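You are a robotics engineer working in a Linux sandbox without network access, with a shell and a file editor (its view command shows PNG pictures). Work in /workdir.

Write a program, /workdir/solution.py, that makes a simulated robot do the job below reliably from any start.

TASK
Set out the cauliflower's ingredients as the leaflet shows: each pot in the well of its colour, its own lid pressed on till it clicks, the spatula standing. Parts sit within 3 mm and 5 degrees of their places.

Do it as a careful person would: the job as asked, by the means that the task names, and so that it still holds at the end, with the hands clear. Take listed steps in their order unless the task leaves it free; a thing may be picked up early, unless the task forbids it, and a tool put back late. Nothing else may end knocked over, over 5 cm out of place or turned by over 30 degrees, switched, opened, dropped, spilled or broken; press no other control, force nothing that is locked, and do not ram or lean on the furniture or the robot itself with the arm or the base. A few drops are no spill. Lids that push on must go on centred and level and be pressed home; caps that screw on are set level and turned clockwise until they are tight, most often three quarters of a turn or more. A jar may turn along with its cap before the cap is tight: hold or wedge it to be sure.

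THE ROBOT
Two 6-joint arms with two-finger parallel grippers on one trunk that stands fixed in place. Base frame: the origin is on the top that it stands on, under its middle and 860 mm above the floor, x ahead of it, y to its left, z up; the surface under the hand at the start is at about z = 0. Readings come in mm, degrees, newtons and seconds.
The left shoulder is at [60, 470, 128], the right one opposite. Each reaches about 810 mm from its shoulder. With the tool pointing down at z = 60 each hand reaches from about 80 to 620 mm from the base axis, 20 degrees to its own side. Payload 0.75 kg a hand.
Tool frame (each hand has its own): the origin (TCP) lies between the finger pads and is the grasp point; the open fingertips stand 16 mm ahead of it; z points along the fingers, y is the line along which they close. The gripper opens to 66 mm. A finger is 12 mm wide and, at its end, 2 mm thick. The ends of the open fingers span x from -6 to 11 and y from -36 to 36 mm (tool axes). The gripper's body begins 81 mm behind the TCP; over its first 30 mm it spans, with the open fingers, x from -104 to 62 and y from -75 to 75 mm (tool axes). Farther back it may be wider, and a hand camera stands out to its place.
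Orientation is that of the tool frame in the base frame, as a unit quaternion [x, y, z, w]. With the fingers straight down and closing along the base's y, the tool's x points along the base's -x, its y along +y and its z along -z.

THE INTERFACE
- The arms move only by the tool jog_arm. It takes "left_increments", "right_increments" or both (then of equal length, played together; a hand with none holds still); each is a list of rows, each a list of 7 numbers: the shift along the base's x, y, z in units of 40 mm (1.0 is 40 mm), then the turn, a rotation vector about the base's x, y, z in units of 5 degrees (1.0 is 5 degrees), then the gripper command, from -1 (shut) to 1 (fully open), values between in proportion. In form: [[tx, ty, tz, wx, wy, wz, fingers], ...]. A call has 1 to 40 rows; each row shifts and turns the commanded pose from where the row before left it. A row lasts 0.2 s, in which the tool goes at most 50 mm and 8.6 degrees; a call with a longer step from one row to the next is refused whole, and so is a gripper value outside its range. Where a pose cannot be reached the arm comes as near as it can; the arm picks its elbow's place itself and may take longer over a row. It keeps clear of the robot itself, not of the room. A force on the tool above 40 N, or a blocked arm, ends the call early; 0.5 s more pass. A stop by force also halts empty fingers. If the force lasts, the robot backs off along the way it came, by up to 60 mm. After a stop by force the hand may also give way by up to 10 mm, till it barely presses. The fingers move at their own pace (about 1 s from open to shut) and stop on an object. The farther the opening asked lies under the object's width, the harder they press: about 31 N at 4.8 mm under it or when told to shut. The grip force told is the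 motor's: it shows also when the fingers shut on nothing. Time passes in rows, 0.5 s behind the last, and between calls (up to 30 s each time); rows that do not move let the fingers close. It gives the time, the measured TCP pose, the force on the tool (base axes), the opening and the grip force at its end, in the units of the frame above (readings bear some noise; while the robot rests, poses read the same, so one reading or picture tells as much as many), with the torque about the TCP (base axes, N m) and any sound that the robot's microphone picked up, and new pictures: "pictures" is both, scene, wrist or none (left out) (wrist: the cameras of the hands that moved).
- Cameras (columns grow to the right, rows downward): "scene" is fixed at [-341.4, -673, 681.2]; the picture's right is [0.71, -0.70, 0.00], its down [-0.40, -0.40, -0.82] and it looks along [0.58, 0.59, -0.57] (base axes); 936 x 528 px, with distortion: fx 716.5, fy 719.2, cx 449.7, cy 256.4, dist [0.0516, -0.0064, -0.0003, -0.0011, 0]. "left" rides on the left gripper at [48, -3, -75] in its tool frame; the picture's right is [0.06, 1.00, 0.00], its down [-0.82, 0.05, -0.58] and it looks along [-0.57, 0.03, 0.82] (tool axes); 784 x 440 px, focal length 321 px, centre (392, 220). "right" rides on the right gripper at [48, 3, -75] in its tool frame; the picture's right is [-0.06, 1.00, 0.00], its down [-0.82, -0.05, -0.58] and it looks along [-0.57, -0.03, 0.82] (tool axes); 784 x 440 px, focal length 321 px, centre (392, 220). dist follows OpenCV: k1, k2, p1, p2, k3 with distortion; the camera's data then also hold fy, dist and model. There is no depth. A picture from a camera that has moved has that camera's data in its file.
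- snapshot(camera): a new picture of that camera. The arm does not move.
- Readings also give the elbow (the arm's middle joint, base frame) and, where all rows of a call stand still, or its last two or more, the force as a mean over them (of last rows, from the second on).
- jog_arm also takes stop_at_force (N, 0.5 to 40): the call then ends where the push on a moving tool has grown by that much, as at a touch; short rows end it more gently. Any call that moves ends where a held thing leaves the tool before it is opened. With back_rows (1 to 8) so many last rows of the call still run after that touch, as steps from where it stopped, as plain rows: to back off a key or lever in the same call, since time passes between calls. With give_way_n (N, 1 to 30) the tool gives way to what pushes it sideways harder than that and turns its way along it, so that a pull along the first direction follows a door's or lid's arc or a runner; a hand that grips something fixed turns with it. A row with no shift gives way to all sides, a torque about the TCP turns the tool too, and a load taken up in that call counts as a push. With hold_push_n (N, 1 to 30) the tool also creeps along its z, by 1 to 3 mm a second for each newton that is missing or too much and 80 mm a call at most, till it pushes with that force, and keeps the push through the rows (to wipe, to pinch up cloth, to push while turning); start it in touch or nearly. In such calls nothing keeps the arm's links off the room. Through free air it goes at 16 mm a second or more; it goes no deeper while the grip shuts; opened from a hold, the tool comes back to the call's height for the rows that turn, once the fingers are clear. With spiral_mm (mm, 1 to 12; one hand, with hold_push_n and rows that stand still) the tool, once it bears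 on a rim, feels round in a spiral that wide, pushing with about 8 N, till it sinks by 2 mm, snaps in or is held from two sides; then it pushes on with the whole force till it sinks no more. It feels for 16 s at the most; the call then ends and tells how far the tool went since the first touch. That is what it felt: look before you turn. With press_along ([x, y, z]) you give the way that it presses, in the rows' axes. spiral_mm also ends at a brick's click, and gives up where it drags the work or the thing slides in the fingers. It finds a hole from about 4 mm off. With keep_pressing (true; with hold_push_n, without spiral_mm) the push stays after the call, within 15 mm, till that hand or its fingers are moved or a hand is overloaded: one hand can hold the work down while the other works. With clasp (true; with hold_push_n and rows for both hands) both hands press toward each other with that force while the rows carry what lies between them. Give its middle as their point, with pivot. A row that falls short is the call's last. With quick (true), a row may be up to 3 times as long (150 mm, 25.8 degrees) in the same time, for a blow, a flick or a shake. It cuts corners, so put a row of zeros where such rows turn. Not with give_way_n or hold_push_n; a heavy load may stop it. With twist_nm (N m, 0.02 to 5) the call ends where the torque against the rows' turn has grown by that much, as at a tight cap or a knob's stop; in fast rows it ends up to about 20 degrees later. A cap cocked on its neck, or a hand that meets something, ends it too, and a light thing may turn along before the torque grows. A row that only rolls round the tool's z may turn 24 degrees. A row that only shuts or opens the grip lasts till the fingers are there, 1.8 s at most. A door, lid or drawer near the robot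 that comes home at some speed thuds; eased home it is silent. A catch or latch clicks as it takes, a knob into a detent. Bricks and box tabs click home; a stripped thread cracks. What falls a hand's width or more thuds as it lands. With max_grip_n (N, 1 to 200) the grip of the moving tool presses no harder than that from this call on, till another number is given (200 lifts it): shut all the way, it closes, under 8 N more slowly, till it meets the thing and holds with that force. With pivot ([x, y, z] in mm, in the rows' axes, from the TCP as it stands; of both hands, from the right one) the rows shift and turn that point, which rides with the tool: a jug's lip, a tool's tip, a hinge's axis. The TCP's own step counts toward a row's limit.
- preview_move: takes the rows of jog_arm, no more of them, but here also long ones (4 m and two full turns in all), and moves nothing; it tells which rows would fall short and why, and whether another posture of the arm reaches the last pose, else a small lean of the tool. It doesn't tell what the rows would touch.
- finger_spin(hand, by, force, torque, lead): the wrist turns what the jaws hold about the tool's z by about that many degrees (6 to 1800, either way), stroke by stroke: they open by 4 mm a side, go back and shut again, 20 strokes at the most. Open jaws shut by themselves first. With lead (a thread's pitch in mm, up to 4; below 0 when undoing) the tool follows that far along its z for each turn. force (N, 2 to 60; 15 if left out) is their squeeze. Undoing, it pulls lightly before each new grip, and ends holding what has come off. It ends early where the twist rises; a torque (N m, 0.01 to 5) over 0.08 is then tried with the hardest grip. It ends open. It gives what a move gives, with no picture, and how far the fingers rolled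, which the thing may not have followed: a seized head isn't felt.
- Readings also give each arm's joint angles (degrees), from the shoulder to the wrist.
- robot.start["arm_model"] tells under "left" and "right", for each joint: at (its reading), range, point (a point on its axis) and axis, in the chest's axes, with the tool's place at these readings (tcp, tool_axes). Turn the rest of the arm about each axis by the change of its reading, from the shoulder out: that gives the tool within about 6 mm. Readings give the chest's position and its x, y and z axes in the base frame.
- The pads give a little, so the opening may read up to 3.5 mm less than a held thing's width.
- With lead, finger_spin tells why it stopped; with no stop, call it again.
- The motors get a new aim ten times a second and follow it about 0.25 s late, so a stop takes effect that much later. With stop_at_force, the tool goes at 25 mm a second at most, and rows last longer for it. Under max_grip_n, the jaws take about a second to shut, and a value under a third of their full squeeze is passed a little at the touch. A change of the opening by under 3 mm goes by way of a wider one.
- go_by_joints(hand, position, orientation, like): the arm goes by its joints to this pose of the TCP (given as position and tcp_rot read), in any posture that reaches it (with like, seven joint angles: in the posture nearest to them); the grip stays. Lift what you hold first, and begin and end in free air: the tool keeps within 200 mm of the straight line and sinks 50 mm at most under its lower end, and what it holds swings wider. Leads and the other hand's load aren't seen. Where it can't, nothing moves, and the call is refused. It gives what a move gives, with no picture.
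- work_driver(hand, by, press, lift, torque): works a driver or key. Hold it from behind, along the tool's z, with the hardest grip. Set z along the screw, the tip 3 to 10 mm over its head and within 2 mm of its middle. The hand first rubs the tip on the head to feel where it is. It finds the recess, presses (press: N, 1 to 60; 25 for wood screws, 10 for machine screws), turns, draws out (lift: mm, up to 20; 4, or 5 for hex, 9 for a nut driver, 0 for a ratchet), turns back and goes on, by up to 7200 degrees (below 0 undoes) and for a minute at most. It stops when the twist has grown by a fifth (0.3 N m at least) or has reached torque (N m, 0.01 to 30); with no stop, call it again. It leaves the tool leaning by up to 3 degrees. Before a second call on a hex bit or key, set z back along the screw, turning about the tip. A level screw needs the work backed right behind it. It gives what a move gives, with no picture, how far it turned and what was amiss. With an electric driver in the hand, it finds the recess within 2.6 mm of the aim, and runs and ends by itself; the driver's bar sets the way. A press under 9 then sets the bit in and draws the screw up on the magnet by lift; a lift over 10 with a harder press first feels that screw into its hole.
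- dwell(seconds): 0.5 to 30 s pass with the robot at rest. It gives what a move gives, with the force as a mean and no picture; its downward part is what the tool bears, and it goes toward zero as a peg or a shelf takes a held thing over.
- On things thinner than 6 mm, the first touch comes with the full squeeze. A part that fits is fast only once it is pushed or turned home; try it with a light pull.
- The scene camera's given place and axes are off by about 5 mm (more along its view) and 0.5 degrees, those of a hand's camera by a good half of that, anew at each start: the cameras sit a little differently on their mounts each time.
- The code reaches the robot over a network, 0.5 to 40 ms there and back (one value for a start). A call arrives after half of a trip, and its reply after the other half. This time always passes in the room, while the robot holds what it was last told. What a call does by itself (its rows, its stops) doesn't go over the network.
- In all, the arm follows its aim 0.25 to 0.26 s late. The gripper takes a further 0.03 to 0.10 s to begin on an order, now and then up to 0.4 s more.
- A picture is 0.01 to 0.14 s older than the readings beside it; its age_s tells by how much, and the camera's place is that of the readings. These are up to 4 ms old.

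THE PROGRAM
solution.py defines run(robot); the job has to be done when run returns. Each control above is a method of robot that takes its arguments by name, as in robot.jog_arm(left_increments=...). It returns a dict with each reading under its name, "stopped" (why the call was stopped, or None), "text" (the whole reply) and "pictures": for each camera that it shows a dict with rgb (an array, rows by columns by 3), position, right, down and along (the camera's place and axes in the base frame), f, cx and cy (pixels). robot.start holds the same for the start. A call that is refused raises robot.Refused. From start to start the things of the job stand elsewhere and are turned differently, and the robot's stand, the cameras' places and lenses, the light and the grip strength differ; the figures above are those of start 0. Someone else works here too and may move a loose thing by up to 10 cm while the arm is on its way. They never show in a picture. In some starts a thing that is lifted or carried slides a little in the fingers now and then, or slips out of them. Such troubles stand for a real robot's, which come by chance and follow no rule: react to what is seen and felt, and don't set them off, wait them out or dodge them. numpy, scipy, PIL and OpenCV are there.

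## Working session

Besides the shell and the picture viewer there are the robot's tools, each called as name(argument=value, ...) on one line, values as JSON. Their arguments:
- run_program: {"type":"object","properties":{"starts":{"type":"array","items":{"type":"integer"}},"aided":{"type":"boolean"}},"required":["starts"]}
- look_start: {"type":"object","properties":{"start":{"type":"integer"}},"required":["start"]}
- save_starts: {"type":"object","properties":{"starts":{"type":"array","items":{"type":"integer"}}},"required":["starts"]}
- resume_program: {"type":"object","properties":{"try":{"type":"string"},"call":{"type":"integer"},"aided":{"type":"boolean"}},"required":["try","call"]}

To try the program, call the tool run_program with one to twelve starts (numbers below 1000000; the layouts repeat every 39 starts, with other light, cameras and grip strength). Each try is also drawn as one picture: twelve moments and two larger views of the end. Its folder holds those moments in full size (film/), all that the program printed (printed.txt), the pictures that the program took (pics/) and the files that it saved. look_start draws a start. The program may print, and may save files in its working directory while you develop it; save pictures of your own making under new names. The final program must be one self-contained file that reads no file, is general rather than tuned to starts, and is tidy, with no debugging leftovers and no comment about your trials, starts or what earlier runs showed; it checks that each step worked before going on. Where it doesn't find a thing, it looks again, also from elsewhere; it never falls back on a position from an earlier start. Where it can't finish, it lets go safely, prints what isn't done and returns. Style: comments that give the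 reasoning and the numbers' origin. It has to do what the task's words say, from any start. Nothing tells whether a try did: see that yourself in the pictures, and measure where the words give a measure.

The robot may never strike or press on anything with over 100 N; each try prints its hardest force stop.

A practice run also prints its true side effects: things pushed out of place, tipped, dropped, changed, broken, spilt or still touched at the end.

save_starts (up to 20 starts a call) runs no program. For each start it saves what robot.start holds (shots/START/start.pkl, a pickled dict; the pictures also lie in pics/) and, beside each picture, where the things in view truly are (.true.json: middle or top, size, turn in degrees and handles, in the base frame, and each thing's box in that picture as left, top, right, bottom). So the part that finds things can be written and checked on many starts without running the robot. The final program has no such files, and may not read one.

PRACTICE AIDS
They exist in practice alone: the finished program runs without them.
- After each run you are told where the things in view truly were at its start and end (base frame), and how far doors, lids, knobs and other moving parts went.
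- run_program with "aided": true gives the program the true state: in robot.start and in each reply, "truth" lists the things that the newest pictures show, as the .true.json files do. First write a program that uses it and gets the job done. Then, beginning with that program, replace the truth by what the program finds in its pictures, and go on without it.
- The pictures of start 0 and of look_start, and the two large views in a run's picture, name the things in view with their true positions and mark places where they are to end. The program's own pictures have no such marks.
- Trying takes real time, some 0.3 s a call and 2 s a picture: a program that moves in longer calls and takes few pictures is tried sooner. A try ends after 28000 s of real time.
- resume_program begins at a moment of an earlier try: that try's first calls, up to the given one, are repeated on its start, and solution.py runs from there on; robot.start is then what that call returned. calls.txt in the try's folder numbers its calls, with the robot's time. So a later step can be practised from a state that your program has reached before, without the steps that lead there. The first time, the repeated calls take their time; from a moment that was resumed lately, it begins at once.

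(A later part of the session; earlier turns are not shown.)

```bash
cd /workdir && cat src/10_base.py src/20_vision.py
```

```text
"""Sets out the ingredient block: seven pots into their wells, their lids on, the spatula in.

The arms are soft and read their pose some degrees wrong, while a pot has 0.8 mm of room in its
well. So each hand first calibrates itself on the block's coloured rings, and every pick and
placement is then measured with the hand's camera and corrected before anything is touched.

Units are mm and radians. Positions are in the station frame unless noted: its origin lies on the
table under the block's middle, x points to the leaflet and y along the rows, to the orange well.
"""
import re
from itertools import product

import cv2
import numpy as np
from scipy.spatial.transform import Rotation

cv2.setNumThreads(1)

DEG = np.pi / 180
EX, EY, EZ = np.eye(3)

# The kit, measured in calibrated hand-camera pictures.
BOARD = (130.0, 410.0, 12.0)        # half sizes in x and y, height of the top
BLOCK = (90.0, 155.0, 48.0)
WELLS = {                           # x, y, radius of what goes in
    "purple": (48, -116, 17), "teal": (48, -44, 22), "yellow": (48, 32, 22),
    "orange": (48, 112, 27), "green": (-40, -75, 17), "red": (-40, -4, 17),
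    "blue": (-40, 75, 22), "pink": (-45, -132, 6)}
COLOURS = [c for c in WELLS if c != "pink"]     # the leaflet's order: back row, then front row
RING = (1.8, 5.6)                   # a well's painted ring, beyond the radius of what goes in
WELL_FLOOR, WELL_PLAY = 32.0, 0.8
POT_HEIGHT, POT_WALL, POT_CHAMFER = 40.0, 2.4, 2.2
LID_HEIGHT, LID_DISC = 16.0, 10.0   # a disc with a plug beneath it
LID_OVERHANG, LID_LABEL = 0.5, 0.722    # the label's radius is a share of the lid's
SPATULA_LENGTH, HANDLE_RADIUS = 125.0, 6.0
BLADE, BLADE_ROUNDING = np.array([26.0, 8.0, 41.0]), 3.2
HOLDER = (85.0, -370.0, 14.0, 34.0)     # the spatula's stand on the board: x, y, radius, top


class Trouble(Exception):
    """A step did not work; the caller looks again and tries anew."""


def unit(v):
    return v / (np.linalg.norm(v, axis=-1, keepdims=True) + 1e-12)


def length(v):
    return float(np.linalg.norm(v))


def cross(a, b):
    """np.cross without its overhead, which would dominate the many small fits."""
    return a[..., [1, 2, 0]] * b[..., [2, 0, 1]] - a[..., [2, 0, 1]] * b[..., [1, 2, 0]]


def angle(a, b):
    return float(np.arccos(np.clip(unit(a) @ unit(b), -1, 1)))


def wrap(a):
    return (a + np.pi) % (2 * np.pi) - np.pi


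def ramp(x, low, high):
    return np.clip((x - low) / (high - low), 0, 1)


def outside(*gaps):
    """Distance from a body, given the distances beyond each pair of its faces."""
    gaps = np.array(gaps)
    return np.linalg.norm(np.maximum(gaps, 0), axis=0) + np.minimum(gaps.max(0), 0)


def rotation(v):
    return cv2.Rodrigues(np.asarray(v, float))[0]


def rotvec(R):
    return cv2.Rodrigues(np.ascontiguousarray(R))[0].ravel()


def turn_onto(a, b):
    """The least rotation that takes direction a to direction b."""
    return rotation(unit(cross(a, b)) * angle(a, b))


def spokes(axis, count):
    """Evenly spread unit vectors square to the axis."""
    first = unit(cross(axis, EX if abs(axis[0]) < 0.8 else EY))
    a = np.arange(count)[:, None] * 2 * np.pi / count
    return np.cos(a) * first + np.sin(a) * cross(axis, first)


class Pose:
    """A rigid frame; @ chains frames or maps points out of the frame."""

    def __init__(self, p=(0, 0, 0), R=np.eye(3)):
        self.p, self.R = np.asarray(p, float), R

    def __matmul__(self, other):
        if isinstance(other, Pose):
            return Pose(self.p + self.R @ other.p, self.R @ other.R)
        return np.asarray(other, float) @ self.R.T + self.p

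    def __add__(self, shift):
        return Pose(self.p + shift, self.R)

    @property
    def axis(self):
        return self.R[:, 2]

    def inverse(self):
        return Pose(-self.R.T @ self.p, self.R.T)

    def nudged(self, step):
        """Shifted by step[:3] and turned about its own origin by step[3:]."""
        return Pose(self.p + step[:3], rotation(step[3:]) @ self.R)

    def step_to(self, other):
        return np.r_[other.p - self.p, rotvec(other.R @ self.R.T)]


def level(pose):
    """The nearest pose that only shifts along the table and turns about the vertical."""
    return Pose(pose.p * [1, 1, 0], rotation(np.arctan2(pose.R[1, 0], pose.R[0, 0]) * EZ))


class Block:
    """The block with its wells. It lies loose on the board, so its pose is kept up to date."""

    def __init__(self, pose=Pose()):
        self.pose = pose

    def well(self, colour, z=BLOCK[2]):
        return self.pose @ [*WELLS[colour][:2], z]

    def ring(self, colour, beyond=RING[1], count=48):
        return self.well(colour) + (WELLS[colour][2] + beyond) * spokes(EZ, count)

    def ground(self, points):
        """Heights of the surface under points: block, board or table."""
        on_block = np.all(abs(self.pose.inverse() @ points)[..., :2] < BLOCK[:2], -1)
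        on_board = np.all(abs(points[..., :2]) < BOARD[:2], -1)
        return np.maximum(on_block * BLOCK[2], on_board * BOARD[2])
# ---------------------------------------------------------------------------------- pictures

# Hue (degrees), its half range, and the least saturation where dark and where bright, after white
# balance. Board and walnut share the hues of yellow and orange; highlights bleach every paint.
PAINT = {"purple": (272, 28, 0.24, 0.20), "teal": (182, 26, 0.28, 0.24),
         "yellow": (54, 14, 0.48, 0.38), "orange": (26, 10, 0.58, 0.40),
         "green": (118, 38, 0.26, 0.20), "red": (-2, 14, 0.46, 0.30),
         "blue": (222, 18, 0.30, 0.26), "pink": (325, 28, 0.17, 0.17),
         "wood": (40, 16, 0.2, 0.16)}
# The rings' colours under neutral light, against which a camera's cast is measured.
NEUTRAL = {"purple": (123, 83, 166), "teal": (49, 139, 146), "green": (84, 153, 80),
           "blue": (58, 95, 182), "red": (184, 66, 62)}

# A finger in the tool frame, y counted outward from half the opening; triangulated from pictures
# of the open and the shut gripper. First its three clean silhouette edges, each with the side on
# which the background lies, then the corners of its blade and of its root.
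FINGER_EDGES = [((9.1, 1.5, 15.5), (18.1, 22, -30), (1, 1, 1)),
                ((9.1, 0, 15.5), (-0.7, 0, 15.5), (0, -1, 0)),
                ((-0.7, 0, 15.5), (-17.6, 4.7, -30), (-1, -1, 0))]
FINGER_HULLS = [np.array(corners, float) for corners in (
    [(9.1, 0, 15.5), (9.1, 1.5, 15.5), (-0.7, 0, 15.5), (-0.7, 1.5, 15.5),
     (20.5, 4, -42), (20.5, 27.5, -42), (-28, 7, -58), (-28, 30, -58)],
    [(21, 4, -38), (21, 33, -38), (27, 4, -47), (27, 33, -47), (28, 4, -60), (28, 33, -60)])]


def paint_share(rgb, colour):
    """How surely (0 to 1) each pixel shows the given paint, a white label or a black finger."""
    hue, sat, value = cv2.split(cv2.cvtColor(rgb, cv2.COLOR_RGB2HSV))
    if colour == "white":
        return ramp(sat, 0.32, 0.2) * ramp(value, 70, 110)
    if colour == "black":
        return ramp(value, 110, 70)
    middle, half, dark, bright = PAINT[colour]
    least = dark + (bright - dark) * ramp(value, 130, 200)
    off = np.abs((hue - middle + 180) % 360 - 180)
    return (ramp(off, half + 4, half - 4) * ramp(sat, least - 0.07, least + 0.07)
            * ramp(sat * value, 14, 28))


class View:
    """A hand camera's picture with the camera's pose (axes: right, down, along)."""

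    def __init__(self, picture, pose, balance):
        self.rgb = cv2.GaussianBlur(np.asarray(picture["rgb"], np.uint8), (0, 0), 0.6)
        self.focal, self.centre = picture["f"], np.array([picture["cx"], picture["cy"]])
        self.pose, self.balance = pose, balance
        self.whole = np.zeros(self.rgb.shape[:2], np.uint8)
        self.whole[4:-4, 4:-4] = 1
        self.clear = self.whole.copy()      # the fingers get blanked in this one
        self.paints = {}
        # Glare is clipped at white before the camera's gain, so labels and highlights are equally bright.
        self.white = np.maximum(np.percentile(self.rgb[::3, ::3], 99.7, (0, 1)), 170).astype(np.float32)

    def project(self, points):
        local = (points - self.pose.p) @ self.pose.R
        return local[..., :2] / np.maximum(local[..., 2:], 1.0) * self.focal + self.centre

    def scale(self, point):
        """Pixels per mm at a point."""
        return self.focal / max((point - self.pose.p) @ self.pose.axis, 1.0)

    def on_level(self, pixels, z):
        rays = (pixels - self.centre) / self.focal @ self.pose.R.T[:2] + self.pose.axis
        return self.pose.p + rays * (z - self.pose.p[2]) / np.minimum(rays[..., 2:], -0.05)

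    def colours(self, pixels=None):
        rgb = self.rgb
        if pixels is not None:
            rgb = cv2.remap(rgb, pixels.astype(np.float32), None, cv2.INTER_LINEAR)
        return rgb * self.balance.astype(np.float32)

    def paint(self, colour):
        if colour not in self.paints:
            self.paints = {colour: paint_share(self.colours(), colour).astype(np.float32)}
        return self.paints[colour]

    def shows(self, pixels, mask=None):
        mask = self.clear if mask is None else mask
        column, row = np.clip(np.round(pixels), 0, np.array(mask.shape[::-1]) - 1).astype(int).T
        return mask[row, column] > 0

    def cover(self, mask, points, margin):
        """Blanks the convex body with these corners in the mask."""
        if np.min((points - self.pose.p) @ self.pose.axis) > 2:
            hull = cv2.convexHull(np.round(self.project(points)).astype(np.int32))
            cv2.fillConvexPoly(mask, hull, 0)
            cv2.polylines(mask, [hull], True, 0, 2 * margin + 1)

    def blobs(self, colour, mask):
        """Middle (pixels) and convex outline of each patch of a paint."""
        patch = ((self.paint(colour) > 0.5) & (mask > 0)).astype(np.uint8)
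        patch = cv2.morphologyEx(patch, cv2.MORPH_CLOSE, np.ones((3, 3), np.uint8))
        for contour in cv2.findContours(patch, cv2.RETR_EXTERNAL, cv2.CHAIN_APPROX_SIMPLE)[0]:
            hull = cv2.convexHull(contour)
            m = cv2.moments(hull)
            if m["m00"] > 60:
                yield np.array([m["m10"], m["m01"]]) / m["m00"], hull

    def labels(self, colour, radius):
        """The middle (pixels) of each white disc of a radius that is rimmed with a paint's hue.

        Glare can bleach a lid beyond the paint test; against its own label it still shows its hue.
        """
        pale = ((self.rgb / self.white).min(2) * self.clear).astype(np.float32)
        for least in (0.93, 0.8):
            for contour in cv2.findContours((pale > least).astype(np.uint8), cv2.RETR_LIST, cv2.CHAIN_APPROX_NONE)[0]:
                area = -cv2.contourArea(contour, oriented=True)     # holes count as negative
                if area < 100:
                    continue
                middle, axes, _ = cv2.fitEllipse(contour)
                sizes = np.array(cv2.fitEllipse(self.on_level(contour, 20)[..., :2].astype(np.float32))[1]) / 2
                if abs(area / (np.prod(axes) * np.pi / 4) - 1) < 0.06 and min(abs(sizes / radius - 1)) < 0.11:
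                    label, rim = (np.median(self.colours((middle + k * (contour - middle)))[:, 0], 0) for k in (0.85, 1.2))
                    hue, sat, _ = cv2.cvtColor((rim / (label + 1))[None, None], cv2.COLOR_RGB2HSV)[0, 0]
                    if sat > 0.1 and abs(wrap((hue - PAINT[colour][0]) * DEG)) < (PAINT[colour][1] + 14) * DEG:
                        yield np.array(middle)

    def normals(self, points, tangents, outward):
        """The outward directions in the picture, square to a model's edges."""
        pixels = self.project(points)
        normal = unit(self.project(points + 0.1 * tangents) - pixels)[:, ::-1] * [1, -1]
        side = np.sum(normal * (self.project(points + 0.1 * outward) - pixels), 1, keepdims=True)
        return normal * np.where(side < 0, -1, 1)

    def best_shift(self, points, tangents, outward, colour, reach):
        """The shift (pixels, up to reach) that lays most of a model's edges on the paint's border."""
        grid = np.linspace(-reach, reach, 17)
        shifts = np.stack(np.meshgrid(grid, grid), -1).reshape(-1, 1, 2)
        pixels = self.project(points) + shifts
        across = max(1.5, reach / 8) * self.normals(points, tangents, outward)
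        inside, outside = (cv2.remap(self.paint(colour), at.astype(np.float32), None, cv2.INTER_LINEAR)
                           for at in (pixels - across, pixels + across))
        return shifts[np.argmax(np.sum(inside * (1 - outside), 1)), 0]

    def edges(self, points, tangents, outward, colour, reach, mask=None, crease=0.0, glossy=0.0):
        """Seeks the paint's border across each model edge point, within reach pixels.

        A crease may have the same paint on both sides. A glossy wall mirrors its surroundings, so
        there any sharp border counts for a little. Gives for the points in view: the point, the
        offset's gradient by the point's position, the offset in pixels and the edge's quality.
        """
        pixels = self.project(points)
        seen = self.shows(pixels, mask)
        points, pixels, tangents, outward = (a[seen] for a in (points, pixels, tangents, outward))
        crease, glossy = ((a + np.zeros(len(seen)))[seen, None] for a in (crease, glossy))
        if not len(points):
            return points, points, np.zeros(0), np.zeros(0)
        normal = self.normals(points, tangents, outward)
        steps = np.arange(-reach - 2.5, reach + 2.6, 0.5)
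        rgb = self.colours(pixels[:, None] + normal[:, None] * steps[:, None])
        share = paint_share(rgb, colour)
        # A highlight may bleach a rim altogether; orange and yellow fade as soon as their red is clipped.
        bleached = np.maximum(ramp(rgb.min(2), 160, 210) * (colour != "black"), ramp(
            rgb[..., 0] / self.balance[0] / self.white[0], 0.9, 0.96) * (colour in ("orange", "yellow")))
        lit = np.maximum(share, 0.6 * bleached)
        inside = np.maximum(lit[:, :-8], lit[:, 2:-6])
        outside = np.minimum(share[:, 8:], share[:, 6:-2])
        jump = np.linalg.norm(rgb[:, 6:-2] - rgb[:, 2:-6], axis=2)
        border = np.maximum(np.clip(inside - (0.8 - 0.45 * crease) * outside, 0, 1),
                            glossy * np.minimum(0.35, 14 / np.maximum(jump, 1)) * (1 - outside + inside))
        steps, each = steps[4:-4], np.arange(len(points))
        score = border * jump + 0.02 * glossy * jump
        best = 1 + np.argmax((score / (1 + (steps / (reach + 1)) ** 2))[:, 1:-1], 1)
        before, at, after = (jump[each, best + k] for k in (-1, 0, 1))
        peak = np.clip((after - before) / (2 * np.maximum(2 * at - before - after, 1e-3)), -1, 1)
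        quality = np.maximum(ramp(border[each, best], 0.15, 0.6), 0.45 * glossy[:, 0]) * ramp(at, 8, 24)
        depth = np.maximum((points - self.pose.p) @ self.pose.axis, 1.0)
        slant = np.sum(normal * (pixels - self.centre), 1) / self.focal
        gradient = np.c_[normal, -slant] @ self.pose.R.T * (self.focal / depth)[:, None]
        return points, gradient, steps[best] + 0.5 * peak, quality


def robust_step(edges, pivot, spread, pull, reach):
    """One outlier-proof least-squares step of a rigid model towards its measured edges.

    spread is the expected error of each of the six coordinates and pull the step back to the
    expected pose. Gives the step and the information that the edges alone hold.
    """
    points, gradient, offset, quality = (np.concatenate(a) for a in zip(*edges))
    J = np.hstack([gradient, cross(points - pivot, gradient)])
    prior, step = 1 / np.asarray(spread) ** 2, np.zeros(6)
    tolerance = max(0.6, reach / 4)
    for widen in (2, 1, 1):
        weight = quality / (1 + ((offset - J @ step) / (tolerance * widen)) ** 2) / tolerance ** 2
        information = (J.T * weight) @ J
        step = np.linalg.solve(information + np.diag(prior), J.T @ (weight * offset) + prior * pull)
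    return step, information


def agreement(edges, tolerance=1.3):
    """For each edge point, how well (0 to 1) the picture bears it out."""
    return np.concatenate([quality * ramp(np.abs(offset), 1.6 * tolerance, 0.6 * tolerance)
                           for _, _, offset, quality in edges])


def fit_rings(view, block, spread, hidden=(), reaches=(8, 4, 2, 2)):
    """Fits the block's rings; hidden lists the corners of bodies that stand in the way.

    Gives the camera's pose, the information on it, how many rings fit well, and how many should.
    """
    mask = view.clear.copy()
    for corners in hidden:
        view.cover(mask, corners, 4)
    expected, radial = view.pose, spokes(EZ, 48)

    def measure(reach):
        return [view.edges(block.ring(c), cross(EZ, radial), radial, c, reach, mask) for c in WELLS]

    for reach in reaches:
        # Moving the camera is the same as moving the block the opposite way about the camera.
        step, information = robust_step(measure(reach), view.pose.p, spread,
                                        -view.pose.step_to(expected), reach)
        view.pose = view.pose.nudged(-step)
    edges = measure(2)
    count = sum(min(1.0, agreement([e]).sum() / 30) for e in edges)
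    fitted, view.pose = view.pose, expected
    return fitted, information, count, sum(min(1.0, len(e[0]) / 36) for e in edges)


def find_block(view):
    """The camera's pose in the block's frame, from a view whose own pose is only roughly level.

    Any two patches of different paints propose a place for the block; the proposal that meets
    most other patches is then made exact on the rings. None if no block is in the picture.
    """
    patches = []
    for colour in COLOURS:
        for middle, hull in view.blobs(colour, view.clear):
            point = view.on_level(middle, BLOCK[2])
            radius = np.sqrt(cv2.contourArea(hull) / np.pi) / view.scale(point)
            if 0.55 < radius / (WELLS[colour][2] + RING[1]) < 1.4:
                patches.append((complex(*WELLS[colour][:2]), complex(*point[:2]), middle))
    wells, places = (np.array([p[k] for p in patches]) for k in (0, 1))
    best = (4, None)
    for i in range(len(patches)):
        for j in np.flatnonzero(wells[:i] != wells[i]):
            turn = (places[i] - places[j]) / (wells[i] - wells[j])
            miss = np.abs(places[i] + turn * (wells - wells[i]) - places)
            merit = np.sum(ramp(miss, 20, 8))
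            if 0.8 < abs(turn) < 1.25 and merit > best[0]:
                best = (merit, np.flatnonzero(miss < 14))
    if best[1] is None:
        return None
    points = np.array([[wells[i].real, wells[i].imag, BLOCK[2]] for i in best[1]])
    matrix = np.array([[view.focal, 0, view.centre[0]], [0, view.focal, view.centre[1]], [0, 0, 1]])
    solved, turn, shift = cv2.solvePnP(points, np.array([patches[i][2] for i in best[1]]), matrix,
                                       None, flags=cv2.SOLVEPNP_SQPNP)
    if not solved:
        return None
    rough, view.pose = view.pose, Pose(shift.ravel(), rotation(turn.ravel())).inverse()
    pose, _, count, _ = fit_rings(view, Block(), [30] * 3 + [0.1] * 3, reaches=(10, 8, 6, 4, 2, 2))
    view.pose = rough
    return pose if count > 3.8 and pose.p[2] > BLOCK[2] else None


def colour_cast(view, block):
    """Channel gains that bring the rings in a well-placed view to their neutral colours."""
    ratios = []
    for colour, neutral in NEUTRAL.items():
        pixels = view.project(block.ring(colour, np.mean(RING), 36))
        pixels = pixels[view.shows(pixels)]
        if len(pixels) > 12:
            seen = np.median(view.colours(pixels[None])[0], 0) / view.balance
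            ratios.append(np.log(np.array(neutral) / np.maximum(seen, 1)))
    # Glare greys every ring; over rings of opposite hues that cancels, and the cast remains.
    if len(ratios) < 4:
        return None
    cast = np.mean(ratios, 0)
    return cast - cast.mean()


def fit_fingers(view, width):
    """Where the open fingers are in a view whose pose is given in the tool frame.

    Gives the camera's true place in the tool frame, or None if the edges do not fit.
    """
    share = np.linspace(0.1, 0.9, 14)[:, None]
    lines = [(((np.array(a) + share * np.subtract(b, a)) + [0, width / 2, 0]) * [1, side, 1],
              np.tile(unit(np.subtract(b, a)) * [1, side, 1], (len(share), 1)),
              np.tile(np.multiply(out, [1, side, 1]), (len(share), 1)))
             for a, b, out in FINGER_EDGES for side in (-1, 1)]
    given = view.pose
    for reach in (36, 24, 12, 6, 3, 3):
        edges = [view.edges(*line, "black", reach) for line in lines]
        step, _ = robust_step(edges, view.pose.p, [6] * 3 + [1e-5] * 3,
                              -view.pose.step_to(given), reach)
        view.pose = view.pose + -step[:3]
    return view.pose.p if agreement(edges, 2.0).mean() > 0.5 else None
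```

```bash
cd /workdir && cat src/30_arm.py
```

```text
# -------------------------------------------------------------------------------------- arms

DOWN = np.diag([-1.0, 1.0, -1.0])   # fingers down, camera on the robot's side
FULL_OPENING = 66.0
ROW_UNITS = np.repeat([40, 5 * DEG], 3)
JOINTS = [0, 1, 3, 4, 5, 6]         # of the seven that are read, the third is fixed
# From the readings' lag behind the commands: a joint's sag per unit of its weight's lever, and
# half the dead band that friction gives it, without and per unit of that lever.
SAG = np.array([0, 1.04, 0.57, 0, 0, 0]) * DEG
FRICTION = np.array([[0.3, 0.1, 0.15, 0.15, 0.15, 0.33], [0, 0.56, 0.2, 0, 0, 0]]) * DEG
# The joints' stiffness (N mm per radian), from the torques read while pressing on the block.
STIFFNESS = np.array([3300, 3300, 3100, 1800, 1800, 1800]) / DEG
# Expected size of each calibration figure: six joint zeros, sag of shoulder and elbow, shift of
# the arm's base, shift and turn of the tool. The task's description gives their order.
CALIBRATION_SPREAD = np.r_[np.array([1, 1, 1, 2.5, 2.5, 2.5, 0.4, 0.4]) * DEG,
                           [1.0] * 3, [0.8] * 3, [0.4 * DEG] * 3]
# What that model leaves unexplained in a camera's pose.
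MODEL_SCATTER = np.r_[[0.35] * 3, [0.07 * DEG] * 3]


def about_z(a):
    c, s = np.cos(a), np.sin(a)
    return np.array([[c, -s, 0], [s, c, 0], [0, 0, 1]])


def about_y(a):
    c, s = np.cos(a), np.sin(a)
    return np.array([[c, 0, s], [0, 1, 0], [-s, 0, c]])


class Linkage:
    """An arm's nominal kinematics in the base frame: waist, shoulder, elbow and a ball wrist."""

    def __init__(self, start, side):
        model = start["arm_model"][side]
        at, point, axis = (np.array(model[key], float)[JOINTS] for key in ("at", "point", "axis"))
        self.limits = np.array(model["range"])[JOINTS] * DEG
        self.shoulder = point[1] + start["chest position"]
        upper, self.fore = point[2] - point[1], length(point[4] - point[2])
        self.upper, self.hand = length(upper), length(model["tcp"] - point[4])
        self.crank = np.arctan2(cross(EZ, upper) @ axis[1], upper[2]) - at[1] * DEG
        self.sense = np.sign([axis[0, 2], 1, 1, axis[3] @ (point[4] - point[2]), 1,
                              axis[5] @ (model["tcp"] - point[4])])

    def forward(self, q):
        """The tool's pose, and a point and the direction of each joint's axis."""
        a = q * self.sense
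        waist = about_z(a[0])
        elbow = self.shoulder + waist @ about_y(a[1] + self.crank)[:, 2] * self.upper
        fore = waist @ about_y(a[1] + a[2]) @ about_z(a[3])
        wrist = elbow + fore[:, 2] * self.fore
        R = fore @ about_y(a[4]) @ about_z(a[5])
        axes = np.array([EZ, waist[:, 1], waist[:, 1], fore[:, 2], fore[:, 1], R[:, 2]])
        return (Pose(wrist + R[:, 2] * self.hand, R),
                np.array([self.shoulder, self.shoulder, elbow, wrist, wrist, wrist]),
                axes * self.sense[:, None])

    def inverse(self, pose):
        """Joint angles with the elbow up, and by how much the wrist stays within reach."""
        w = pose.p - pose.axis * self.hand - self.shoulder
        spare = self.upper + self.fore - length(w)
        d = np.clip(length(w), 50, self.upper + self.fore - 0.01)
        waist, lean = np.arctan2(w[1], w[0]), np.arctan2(np.hypot(w[0], w[1]), w[2])
        gap = self.upper ** 2 - self.fore ** 2
        shoulder = lean - np.arccos((d * d + gap) / (2 * d * self.upper)) - self.crank
        fore = lean + np.arccos((d * d - gap) / (2 * d * self.fore))
        M = (about_z(waist) @ about_y(fore)).T @ pose.R
        return self.sense * [waist, shoulder, fore - shoulder, np.arctan2(M[1, 2], M[0, 2]),
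                             np.arccos(np.clip(M[2, 2], -1, 1)), np.arctan2(M[2, 1], -M[2, 0])], spare


class Calibration:
    """Where the robot stands in the station, and how each arm differs from its readings."""

    def __init__(self):
        self.base = Pose()
        self.arms, self.sightings = [], []

    def solve(self, rounds=1):
        """Least squares over all camera poses that the rings have given so far."""
        n = len(CALIBRATION_SPREAD)
        for _ in range(rounds):
            H = np.diag(np.r_[1e-6, 1e-6, 1e-2, np.tile(CALIBRATION_SPREAD ** -2, len(self.arms))])
            g = -H @ np.concatenate([np.zeros(3)] + [arm.figures for arm in self.arms])
            for arm, q, mount, seen, weight in self.sightings:
                camera, own = arm.camera_jacobian(q, mount)
                J, first = np.zeros((6, len(g))), 3 + n * self.arms.index(arm)
                J[0, 0] = J[1, 1] = 1
                J[:, 2] = np.r_[cross(EZ, camera.p - self.base.p), EZ]
                J[:, first:first + n] = own
                miss = camera.step_to(seen)
                if rounds == 1:     # once roughly solved, a sighting far off is an outlier
                    weight = weight / (1 + miss @ weight @ miss / 30)
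                H += J.T @ weight @ J
                g += J.T @ weight @ miss
            step = np.linalg.solve(H, g)
            self.base = self.base.nudged(np.r_[step[:2], 0, 0, 0, step[2]])
            for k, arm in enumerate(self.arms):
                arm.figures = arm.figures + step[3 + n * k:3 + n * (k + 1)]

    def add(self, arm, mount, seen, information, rounds=1):
        # Edge points are not independent of each other, hence the factor on their scatter.
        scatter = 4 * np.linalg.inv(information + 1e-6 * np.eye(6)) + np.diag(MODEL_SCATTER ** 2)
        self.sightings.append((arm, arm.q, mount, seen, np.linalg.inv(scatter)))
        self.solve(rounds)


class Arm:
    """One arm with its camera. It takes and gives true tool poses in the station frame."""

    def __init__(self, robot, side, calibration, sounds):
        self.robot, self.side, self.calibration, self.sounds = robot, side, calibration, sounds
        calibration.arms.append(self)
        self.linkage = Linkage(robot.start, side)
        self.figures = np.zeros(len(CALIBRATION_SPREAD))
        self.camera_shift, self.balance = np.zeros(3), np.ones(3)
        self.mounts = []
        self.trim = np.zeros((2, 6))        # learnt lag of each joint, going backward and forward
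        self.local = np.zeros(6)            # what the last picture added to the calibrated pose
        self.opening = FULL_OPENING         # as commanded
        self.read(robot.start)
        self.reset_aim()

    def call(self, control, **arguments):
        """Uses one of the robot's controls, and notes the sounds that lids make meanwhile."""
        try:
            reply = getattr(self.robot, control)(**arguments)
        except self.robot.Refused as refusal:
            raise Trouble(f"{control} was refused: {refusal}") from refusal
        for line in re.findall(r"^heard.*", reply["text"], re.MULTILINE):
            self.sounds += re.findall("snap|click|pop", line)
        return reply

    def read(self, reply):
        self.reply, self.picture = reply, reply["pictures"].get(self.side)
        # The joints are read to a tenth of a degree and the position to 0.2 mm; together they
        # give the joints best. The orientation's reading sticks in small moves and is left out.
        q = np.array(reply[self.side + "_joint angles"])[JOINTS] * DEG
        tool, points, axes = self.linkage.forward(q)
        J = cross(axes, tool.p - points)
        self.q = q + J @ np.linalg.solve(J.T @ J + (0.2 / (0.04 * DEG)) ** 2 * np.eye(3),
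                                         reply[self.side + "_position"] - tool.p)
        self.reading = self.linkage.forward(self.q)[0]
        self.width = reply[self.side + "_width"]

    def reset_aim(self):
        """Takes the command to lie on the reading, as it roughly does at first and after a stop."""
        self.aim, self.driven, self.drag = self.reading, self.q, np.zeros(6)

    def anchor(self):
        """Makes the command exactly known by giving it outright; for free air only."""
        self.reset_aim()
        aim = self.aim_for(self.q)
        self.read(self.call("go_by_joints", hand=self.side, position=aim.p.tolist(),
                            orientation=Rotation.from_matrix(aim.R).as_quat().tolist(),
                            like=list(self.reply[self.side + "_joint angles"])))
        self.aim = aim

    # ---- kinematics

    def levers(self, q):
        """The weight's levers on shoulder and elbow, each as a share of the link's length."""
        fore = np.sin(q[1] + q[2])
        return np.array([0, np.sin(q[1] + self.linkage.crank) + 0.6 * fore, fore, 0, 0, 0])

    def joint_errors(self, q):
        return self.figures[:6] + self.levers(q) * np.r_[0, self.figures[6:8], 0, 0, 0]

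    def ends(self):
        """The calibrated frames before the first joint and behind the last."""
        return (self.calibration.base @ Pose(self.figures[8:11]),
                Pose(self.figures[11:14], rotation(self.figures[14:17])))

    def pose_at(self, q):
        root, tool = self.ends()
        return root @ self.linkage.forward(q + self.joint_errors(q))[0] @ tool

    def joints_for(self, pose):
        root, tool = self.ends()
        q, spare = self.linkage.inverse(root.inverse() @ pose @ tool.inverse())
        return q - self.joint_errors(q), spare

    def camera_jacobian(self, q, mount):
        """The camera's pose, and its derivative by the calibration figures."""
        root, tool = self.ends()
        flange, points, axes = self.linkage.forward(q + self.joint_errors(q))
        flange, points, axes = root @ flange, root @ points, axes @ root.R.T
        camera = flange @ tool @ mount
        joints = np.hstack([cross(axes, camera.p - points), axes])
        zero = np.zeros((3, 3))
        return camera, np.vstack([
            joints, (joints * self.levers(q)[:, None])[1:3], np.hstack([root.R.T, zero]),
            np.hstack([flange.R.T, zero]),
            np.hstack([cross(flange.R.T, camera.p - flange.p), flange.R.T])]).T

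    @property
    def pose(self):
        return self.pose_at(self.q).nudged(self.local)

    @property
    def shoulder(self):
        return self.calibration.base @ self.linkage.shoulder

    @property
    def parking(self):
        """High up and straight ahead of the arm's own shoulder, out of the other's way."""
        x, y, _ = self.linkage.shoulder
        return self.calibration.base @ Pose([x + 220, 0.9 * y, 330], DOWN)

    def bearing(self, point):
        """Direction in which the arm stretches towards a point."""
        return np.arctan2(*(point - self.shoulder)[1::-1])

    def forearm(self, pose):
        """Points along the forearm when the tool is at a pose."""
        _, points, _ = self.linkage.forward(self.joints_for(pose)[0])
        return self.calibration.base @ np.linspace(points[2], points[3], 7)

    def ease(self, pose):
        """How far (radians) the pose stays from joint limits and singularities; below 0: out."""
        q, spare = self.joints_for(pose)
        limits = self.linkage.limits
        return min(np.min(q - limits[:, 0]) - 4 * DEG, np.min(limits[:, 1] - q) - 4 * DEG,
                   q[4] - 18 * DEG, 125 * DEG - abs(q[3]), 110 * DEG - abs(q[0]),
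                   (spare - 8) * DEG)

    def allows(self, pose):
        """Whether the robot lets the tool go to a pose and a little beyond, towards the arm's foot."""
        inward = (self.shoulder - pose.p) * [1, 1, 0]
        if length(inward) > 230:    # farther out, no part of the hand comes near the foot
            return True
        before, at = (self.aim_for(self.joints_for(pose + shift * unit(inward))[0]) for shift in (-90, 4))
        rows = [(step / ROW_UNITS).tolist() + [1] for step in (self.aim.step_to(before), before.step_to(at))]
        return "every row is in reach" in self.call("preview_move", **{self.side + "_increments": rows})["text"]

    # ---- moving

    def send(self, aims, picture=False):
        """Plays commanded base-frame poses, one a row. A stop on the way is a Trouble."""
        rows, last = [], self.aim
        fingers = 2 * min(self.opening, FULL_OPENING) / FULL_OPENING - 1
        for aim in aims:
            step = last.step_to(aim)
            # A row takes 50 mm and 8.6 degrees at most.
            count = int(max(length(step[:3]) / 48, length(step[3:]) / (8.3 * DEG))) + 1
            rows += [(step / ROW_UNITS / count).tolist() + [fingers]] * count
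            last = aim
        for first in range(0, len(rows), 40):
            options = {"pictures": "wrist"} if picture and first + 40 >= len(rows) else {}
            options[self.side + "_increments"] = rows[first:first + 40]
            self.read(self.call("jog_arm", **options))
            if self.reply["stopped"] or "out of reach" in self.reply["text"]:
                self.reset_aim()
                raise Trouble(f"the {self.side} arm fell short: {self.reply['stopped'] or 'out of reach'}")
        self.aim = last

    def aim_for(self, q):
        """The command that holds the joints at q, each leading by its friction where it drags."""
        levers = self.levers(q)
        lead = self.drag * (FRICTION[0] + FRICTION[1] * abs(levers)) - SAG * levers
        trim = (self.trim[0] * (1 - self.drag) + self.trim[1] * (1 + self.drag)) / 2
        return self.linkage.forward(q + lead + trim)[0]

    def follow(self, path, rest=1, free=True, picture=False, push=0.0):
        """Takes the tool through true poses, one a row, and lets it rest for some rows.

        After a move through free air, a share of what still misses is learnt for the next one;
        not all of it, since each joint comes to rest at random by some 0.12 degrees. A downward
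        push (N, one for all rows or one each) is the joints' give under that force, commanded
        ahead: just aiming deeper would also shove sideways and tilt the hand.
        """
        aims, run = [], np.zeros(6)     # how far each joint has gone since it last turned back
        before = self.q  #dbg
        for pose, force in zip(path, push + np.zeros(len(path))):
            q = self.joints_for(pose.nudged(-self.local))[0]
            tool, points, axes = self.linkage.forward(q)
            q = q - force * cross(axes, tool.p - points)[:, 2] / STIFFNESS
            step = q - self.driven
            onward = step * self.drag > 0
            moves = onward | (abs(step) > 0.12 * DEG)
            run = np.where(moves, run * onward + abs(step), run)
            self.drag = np.where(moves, np.sign(step), self.drag)
            self.driven = np.where(moves, q, self.driven)
            aims.append(self.aim_for(q))
        self.send(aims + aims[-1:] * rest, picture)
        keep_move(self, q, before, free, rest, len(path), run)  #dbg
        if free and rest:
            learnt = np.clip(q - self.q, -DEG, DEG) * [0.5, 0.5, 0.5, 0.2, 0.2, 0.2] * (run > 0.3 * DEG)
            self.trim += learnt * (0.7 + 0.3 * np.outer([-1, 1], self.drag))
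            self.driven = self.q

    def slant(self, pose, way):
        """An offset, roughly along a way, from which to come in to a pose.

        Friction makes a joint stick where it hardly moves or turns back. From this offset waist,
        shoulder and elbow all arrive sliding, in the sense in which they will go on.
        """
        q = self.joints_for(pose)[0]
        turns = (self.joints_for(pose + 8 * way)[0] - q)[:3]
        turns = np.where(turns < -0.05 * DEG, -1, 1) * np.maximum(abs(turns), 0.45 * DEG)
        _, points, axes = self.linkage.forward(q)
        return self.calibration.base.R @ (turns @ cross(axes, points[3] - points)[:3])

    def relax(self):
        """Takes the command back to where the tool is, so that it pushes on nothing."""
        self.drag, self.driven = np.zeros(6), self.q
        self.send([self.aim_for(self.q)] * 2)

    def set_fingers(self, opening):
        self.opening = opening
        self.send([self.aim] * 3)

    def line(self, start, end, stride):
        step = start.step_to(end)
        count = int(max(length(step[:3]) / stride, length(step[3:]) / (stride * 0.25 * DEG))) + 1
        return [start.nudged(step * k / count) for k in range(1, count + 1)]

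    def arc(self, start, end, stride):
        """A path that swings about the shoulder and turns the hand the way its wrist allows."""
        def polar(pose):
            bearing = self.bearing(pose.p - pose.axis * self.linkage.hand)
            heading = np.arctan2(-pose.R[0, 1], pose.R[1, 1])
            heading = bearing + wrap(heading - bearing)
            return (np.array([self.bearing(pose.p), length((pose.p - self.shoulder)[:2]),
                              pose.p[2], heading]), about_z(-heading) @ pose.R)

        (a, lean), (b, last_lean) = polar(start), polar(end)
        turn = rotvec(last_lean @ lean.T)
        span = max(length([(b[0] - a[0]) * max(a[1], b[1]), b[1] - a[1], b[2] - a[2]]),
                   np.hypot(b[3] - a[3], length(turn)) / (0.17 * DEG))
        count = int(span / stride) + 1
        path = []
        for share in np.arange(1, count + 1) / count:
            bearing, radius, z, heading = a + share * (b - a)
            p = self.shoulder + radius * np.array([np.cos(bearing), np.sin(bearing), 0])
            path.append(Pose([p[0], p[1], z], about_z(heading) @ rotation(share * turn) @ lean))
        return path

    # ---- looking

    def mount(self, picture):
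        """The camera's pose in the tool frame, as the mean over all pictures so far."""
        axes = np.column_stack([picture[key] for key in ("right", "down", "along")])
        self.mounts.append(self.reading.inverse() @ Pose(picture["position"], axes))
        u, _, v = np.linalg.svd(np.mean([m.R for m in self.mounts], 0))
        return Pose(np.mean([m.p for m in self.mounts], 0) + self.camera_shift, u @ v)

    def view(self):
        """The picture of the last call, or a new one, placed by the calibration alone."""
        if self.picture is None:
            self.picture = self.call("snapshot", camera=self.side)["pictures"][self.side]
        picture = self.picture
        mount, hand = self.mount(picture), self.pose_at(self.q)
        view = View(picture, hand @ mount, self.balance)
        view.mount = mount
        for side in (-1, 1):
            for hull in FINGER_HULLS:
                view.cover(view.clear, hand @ ((hull + [0, self.width / 2, 0]) * [1, side, 1]), 4)
        return view
```

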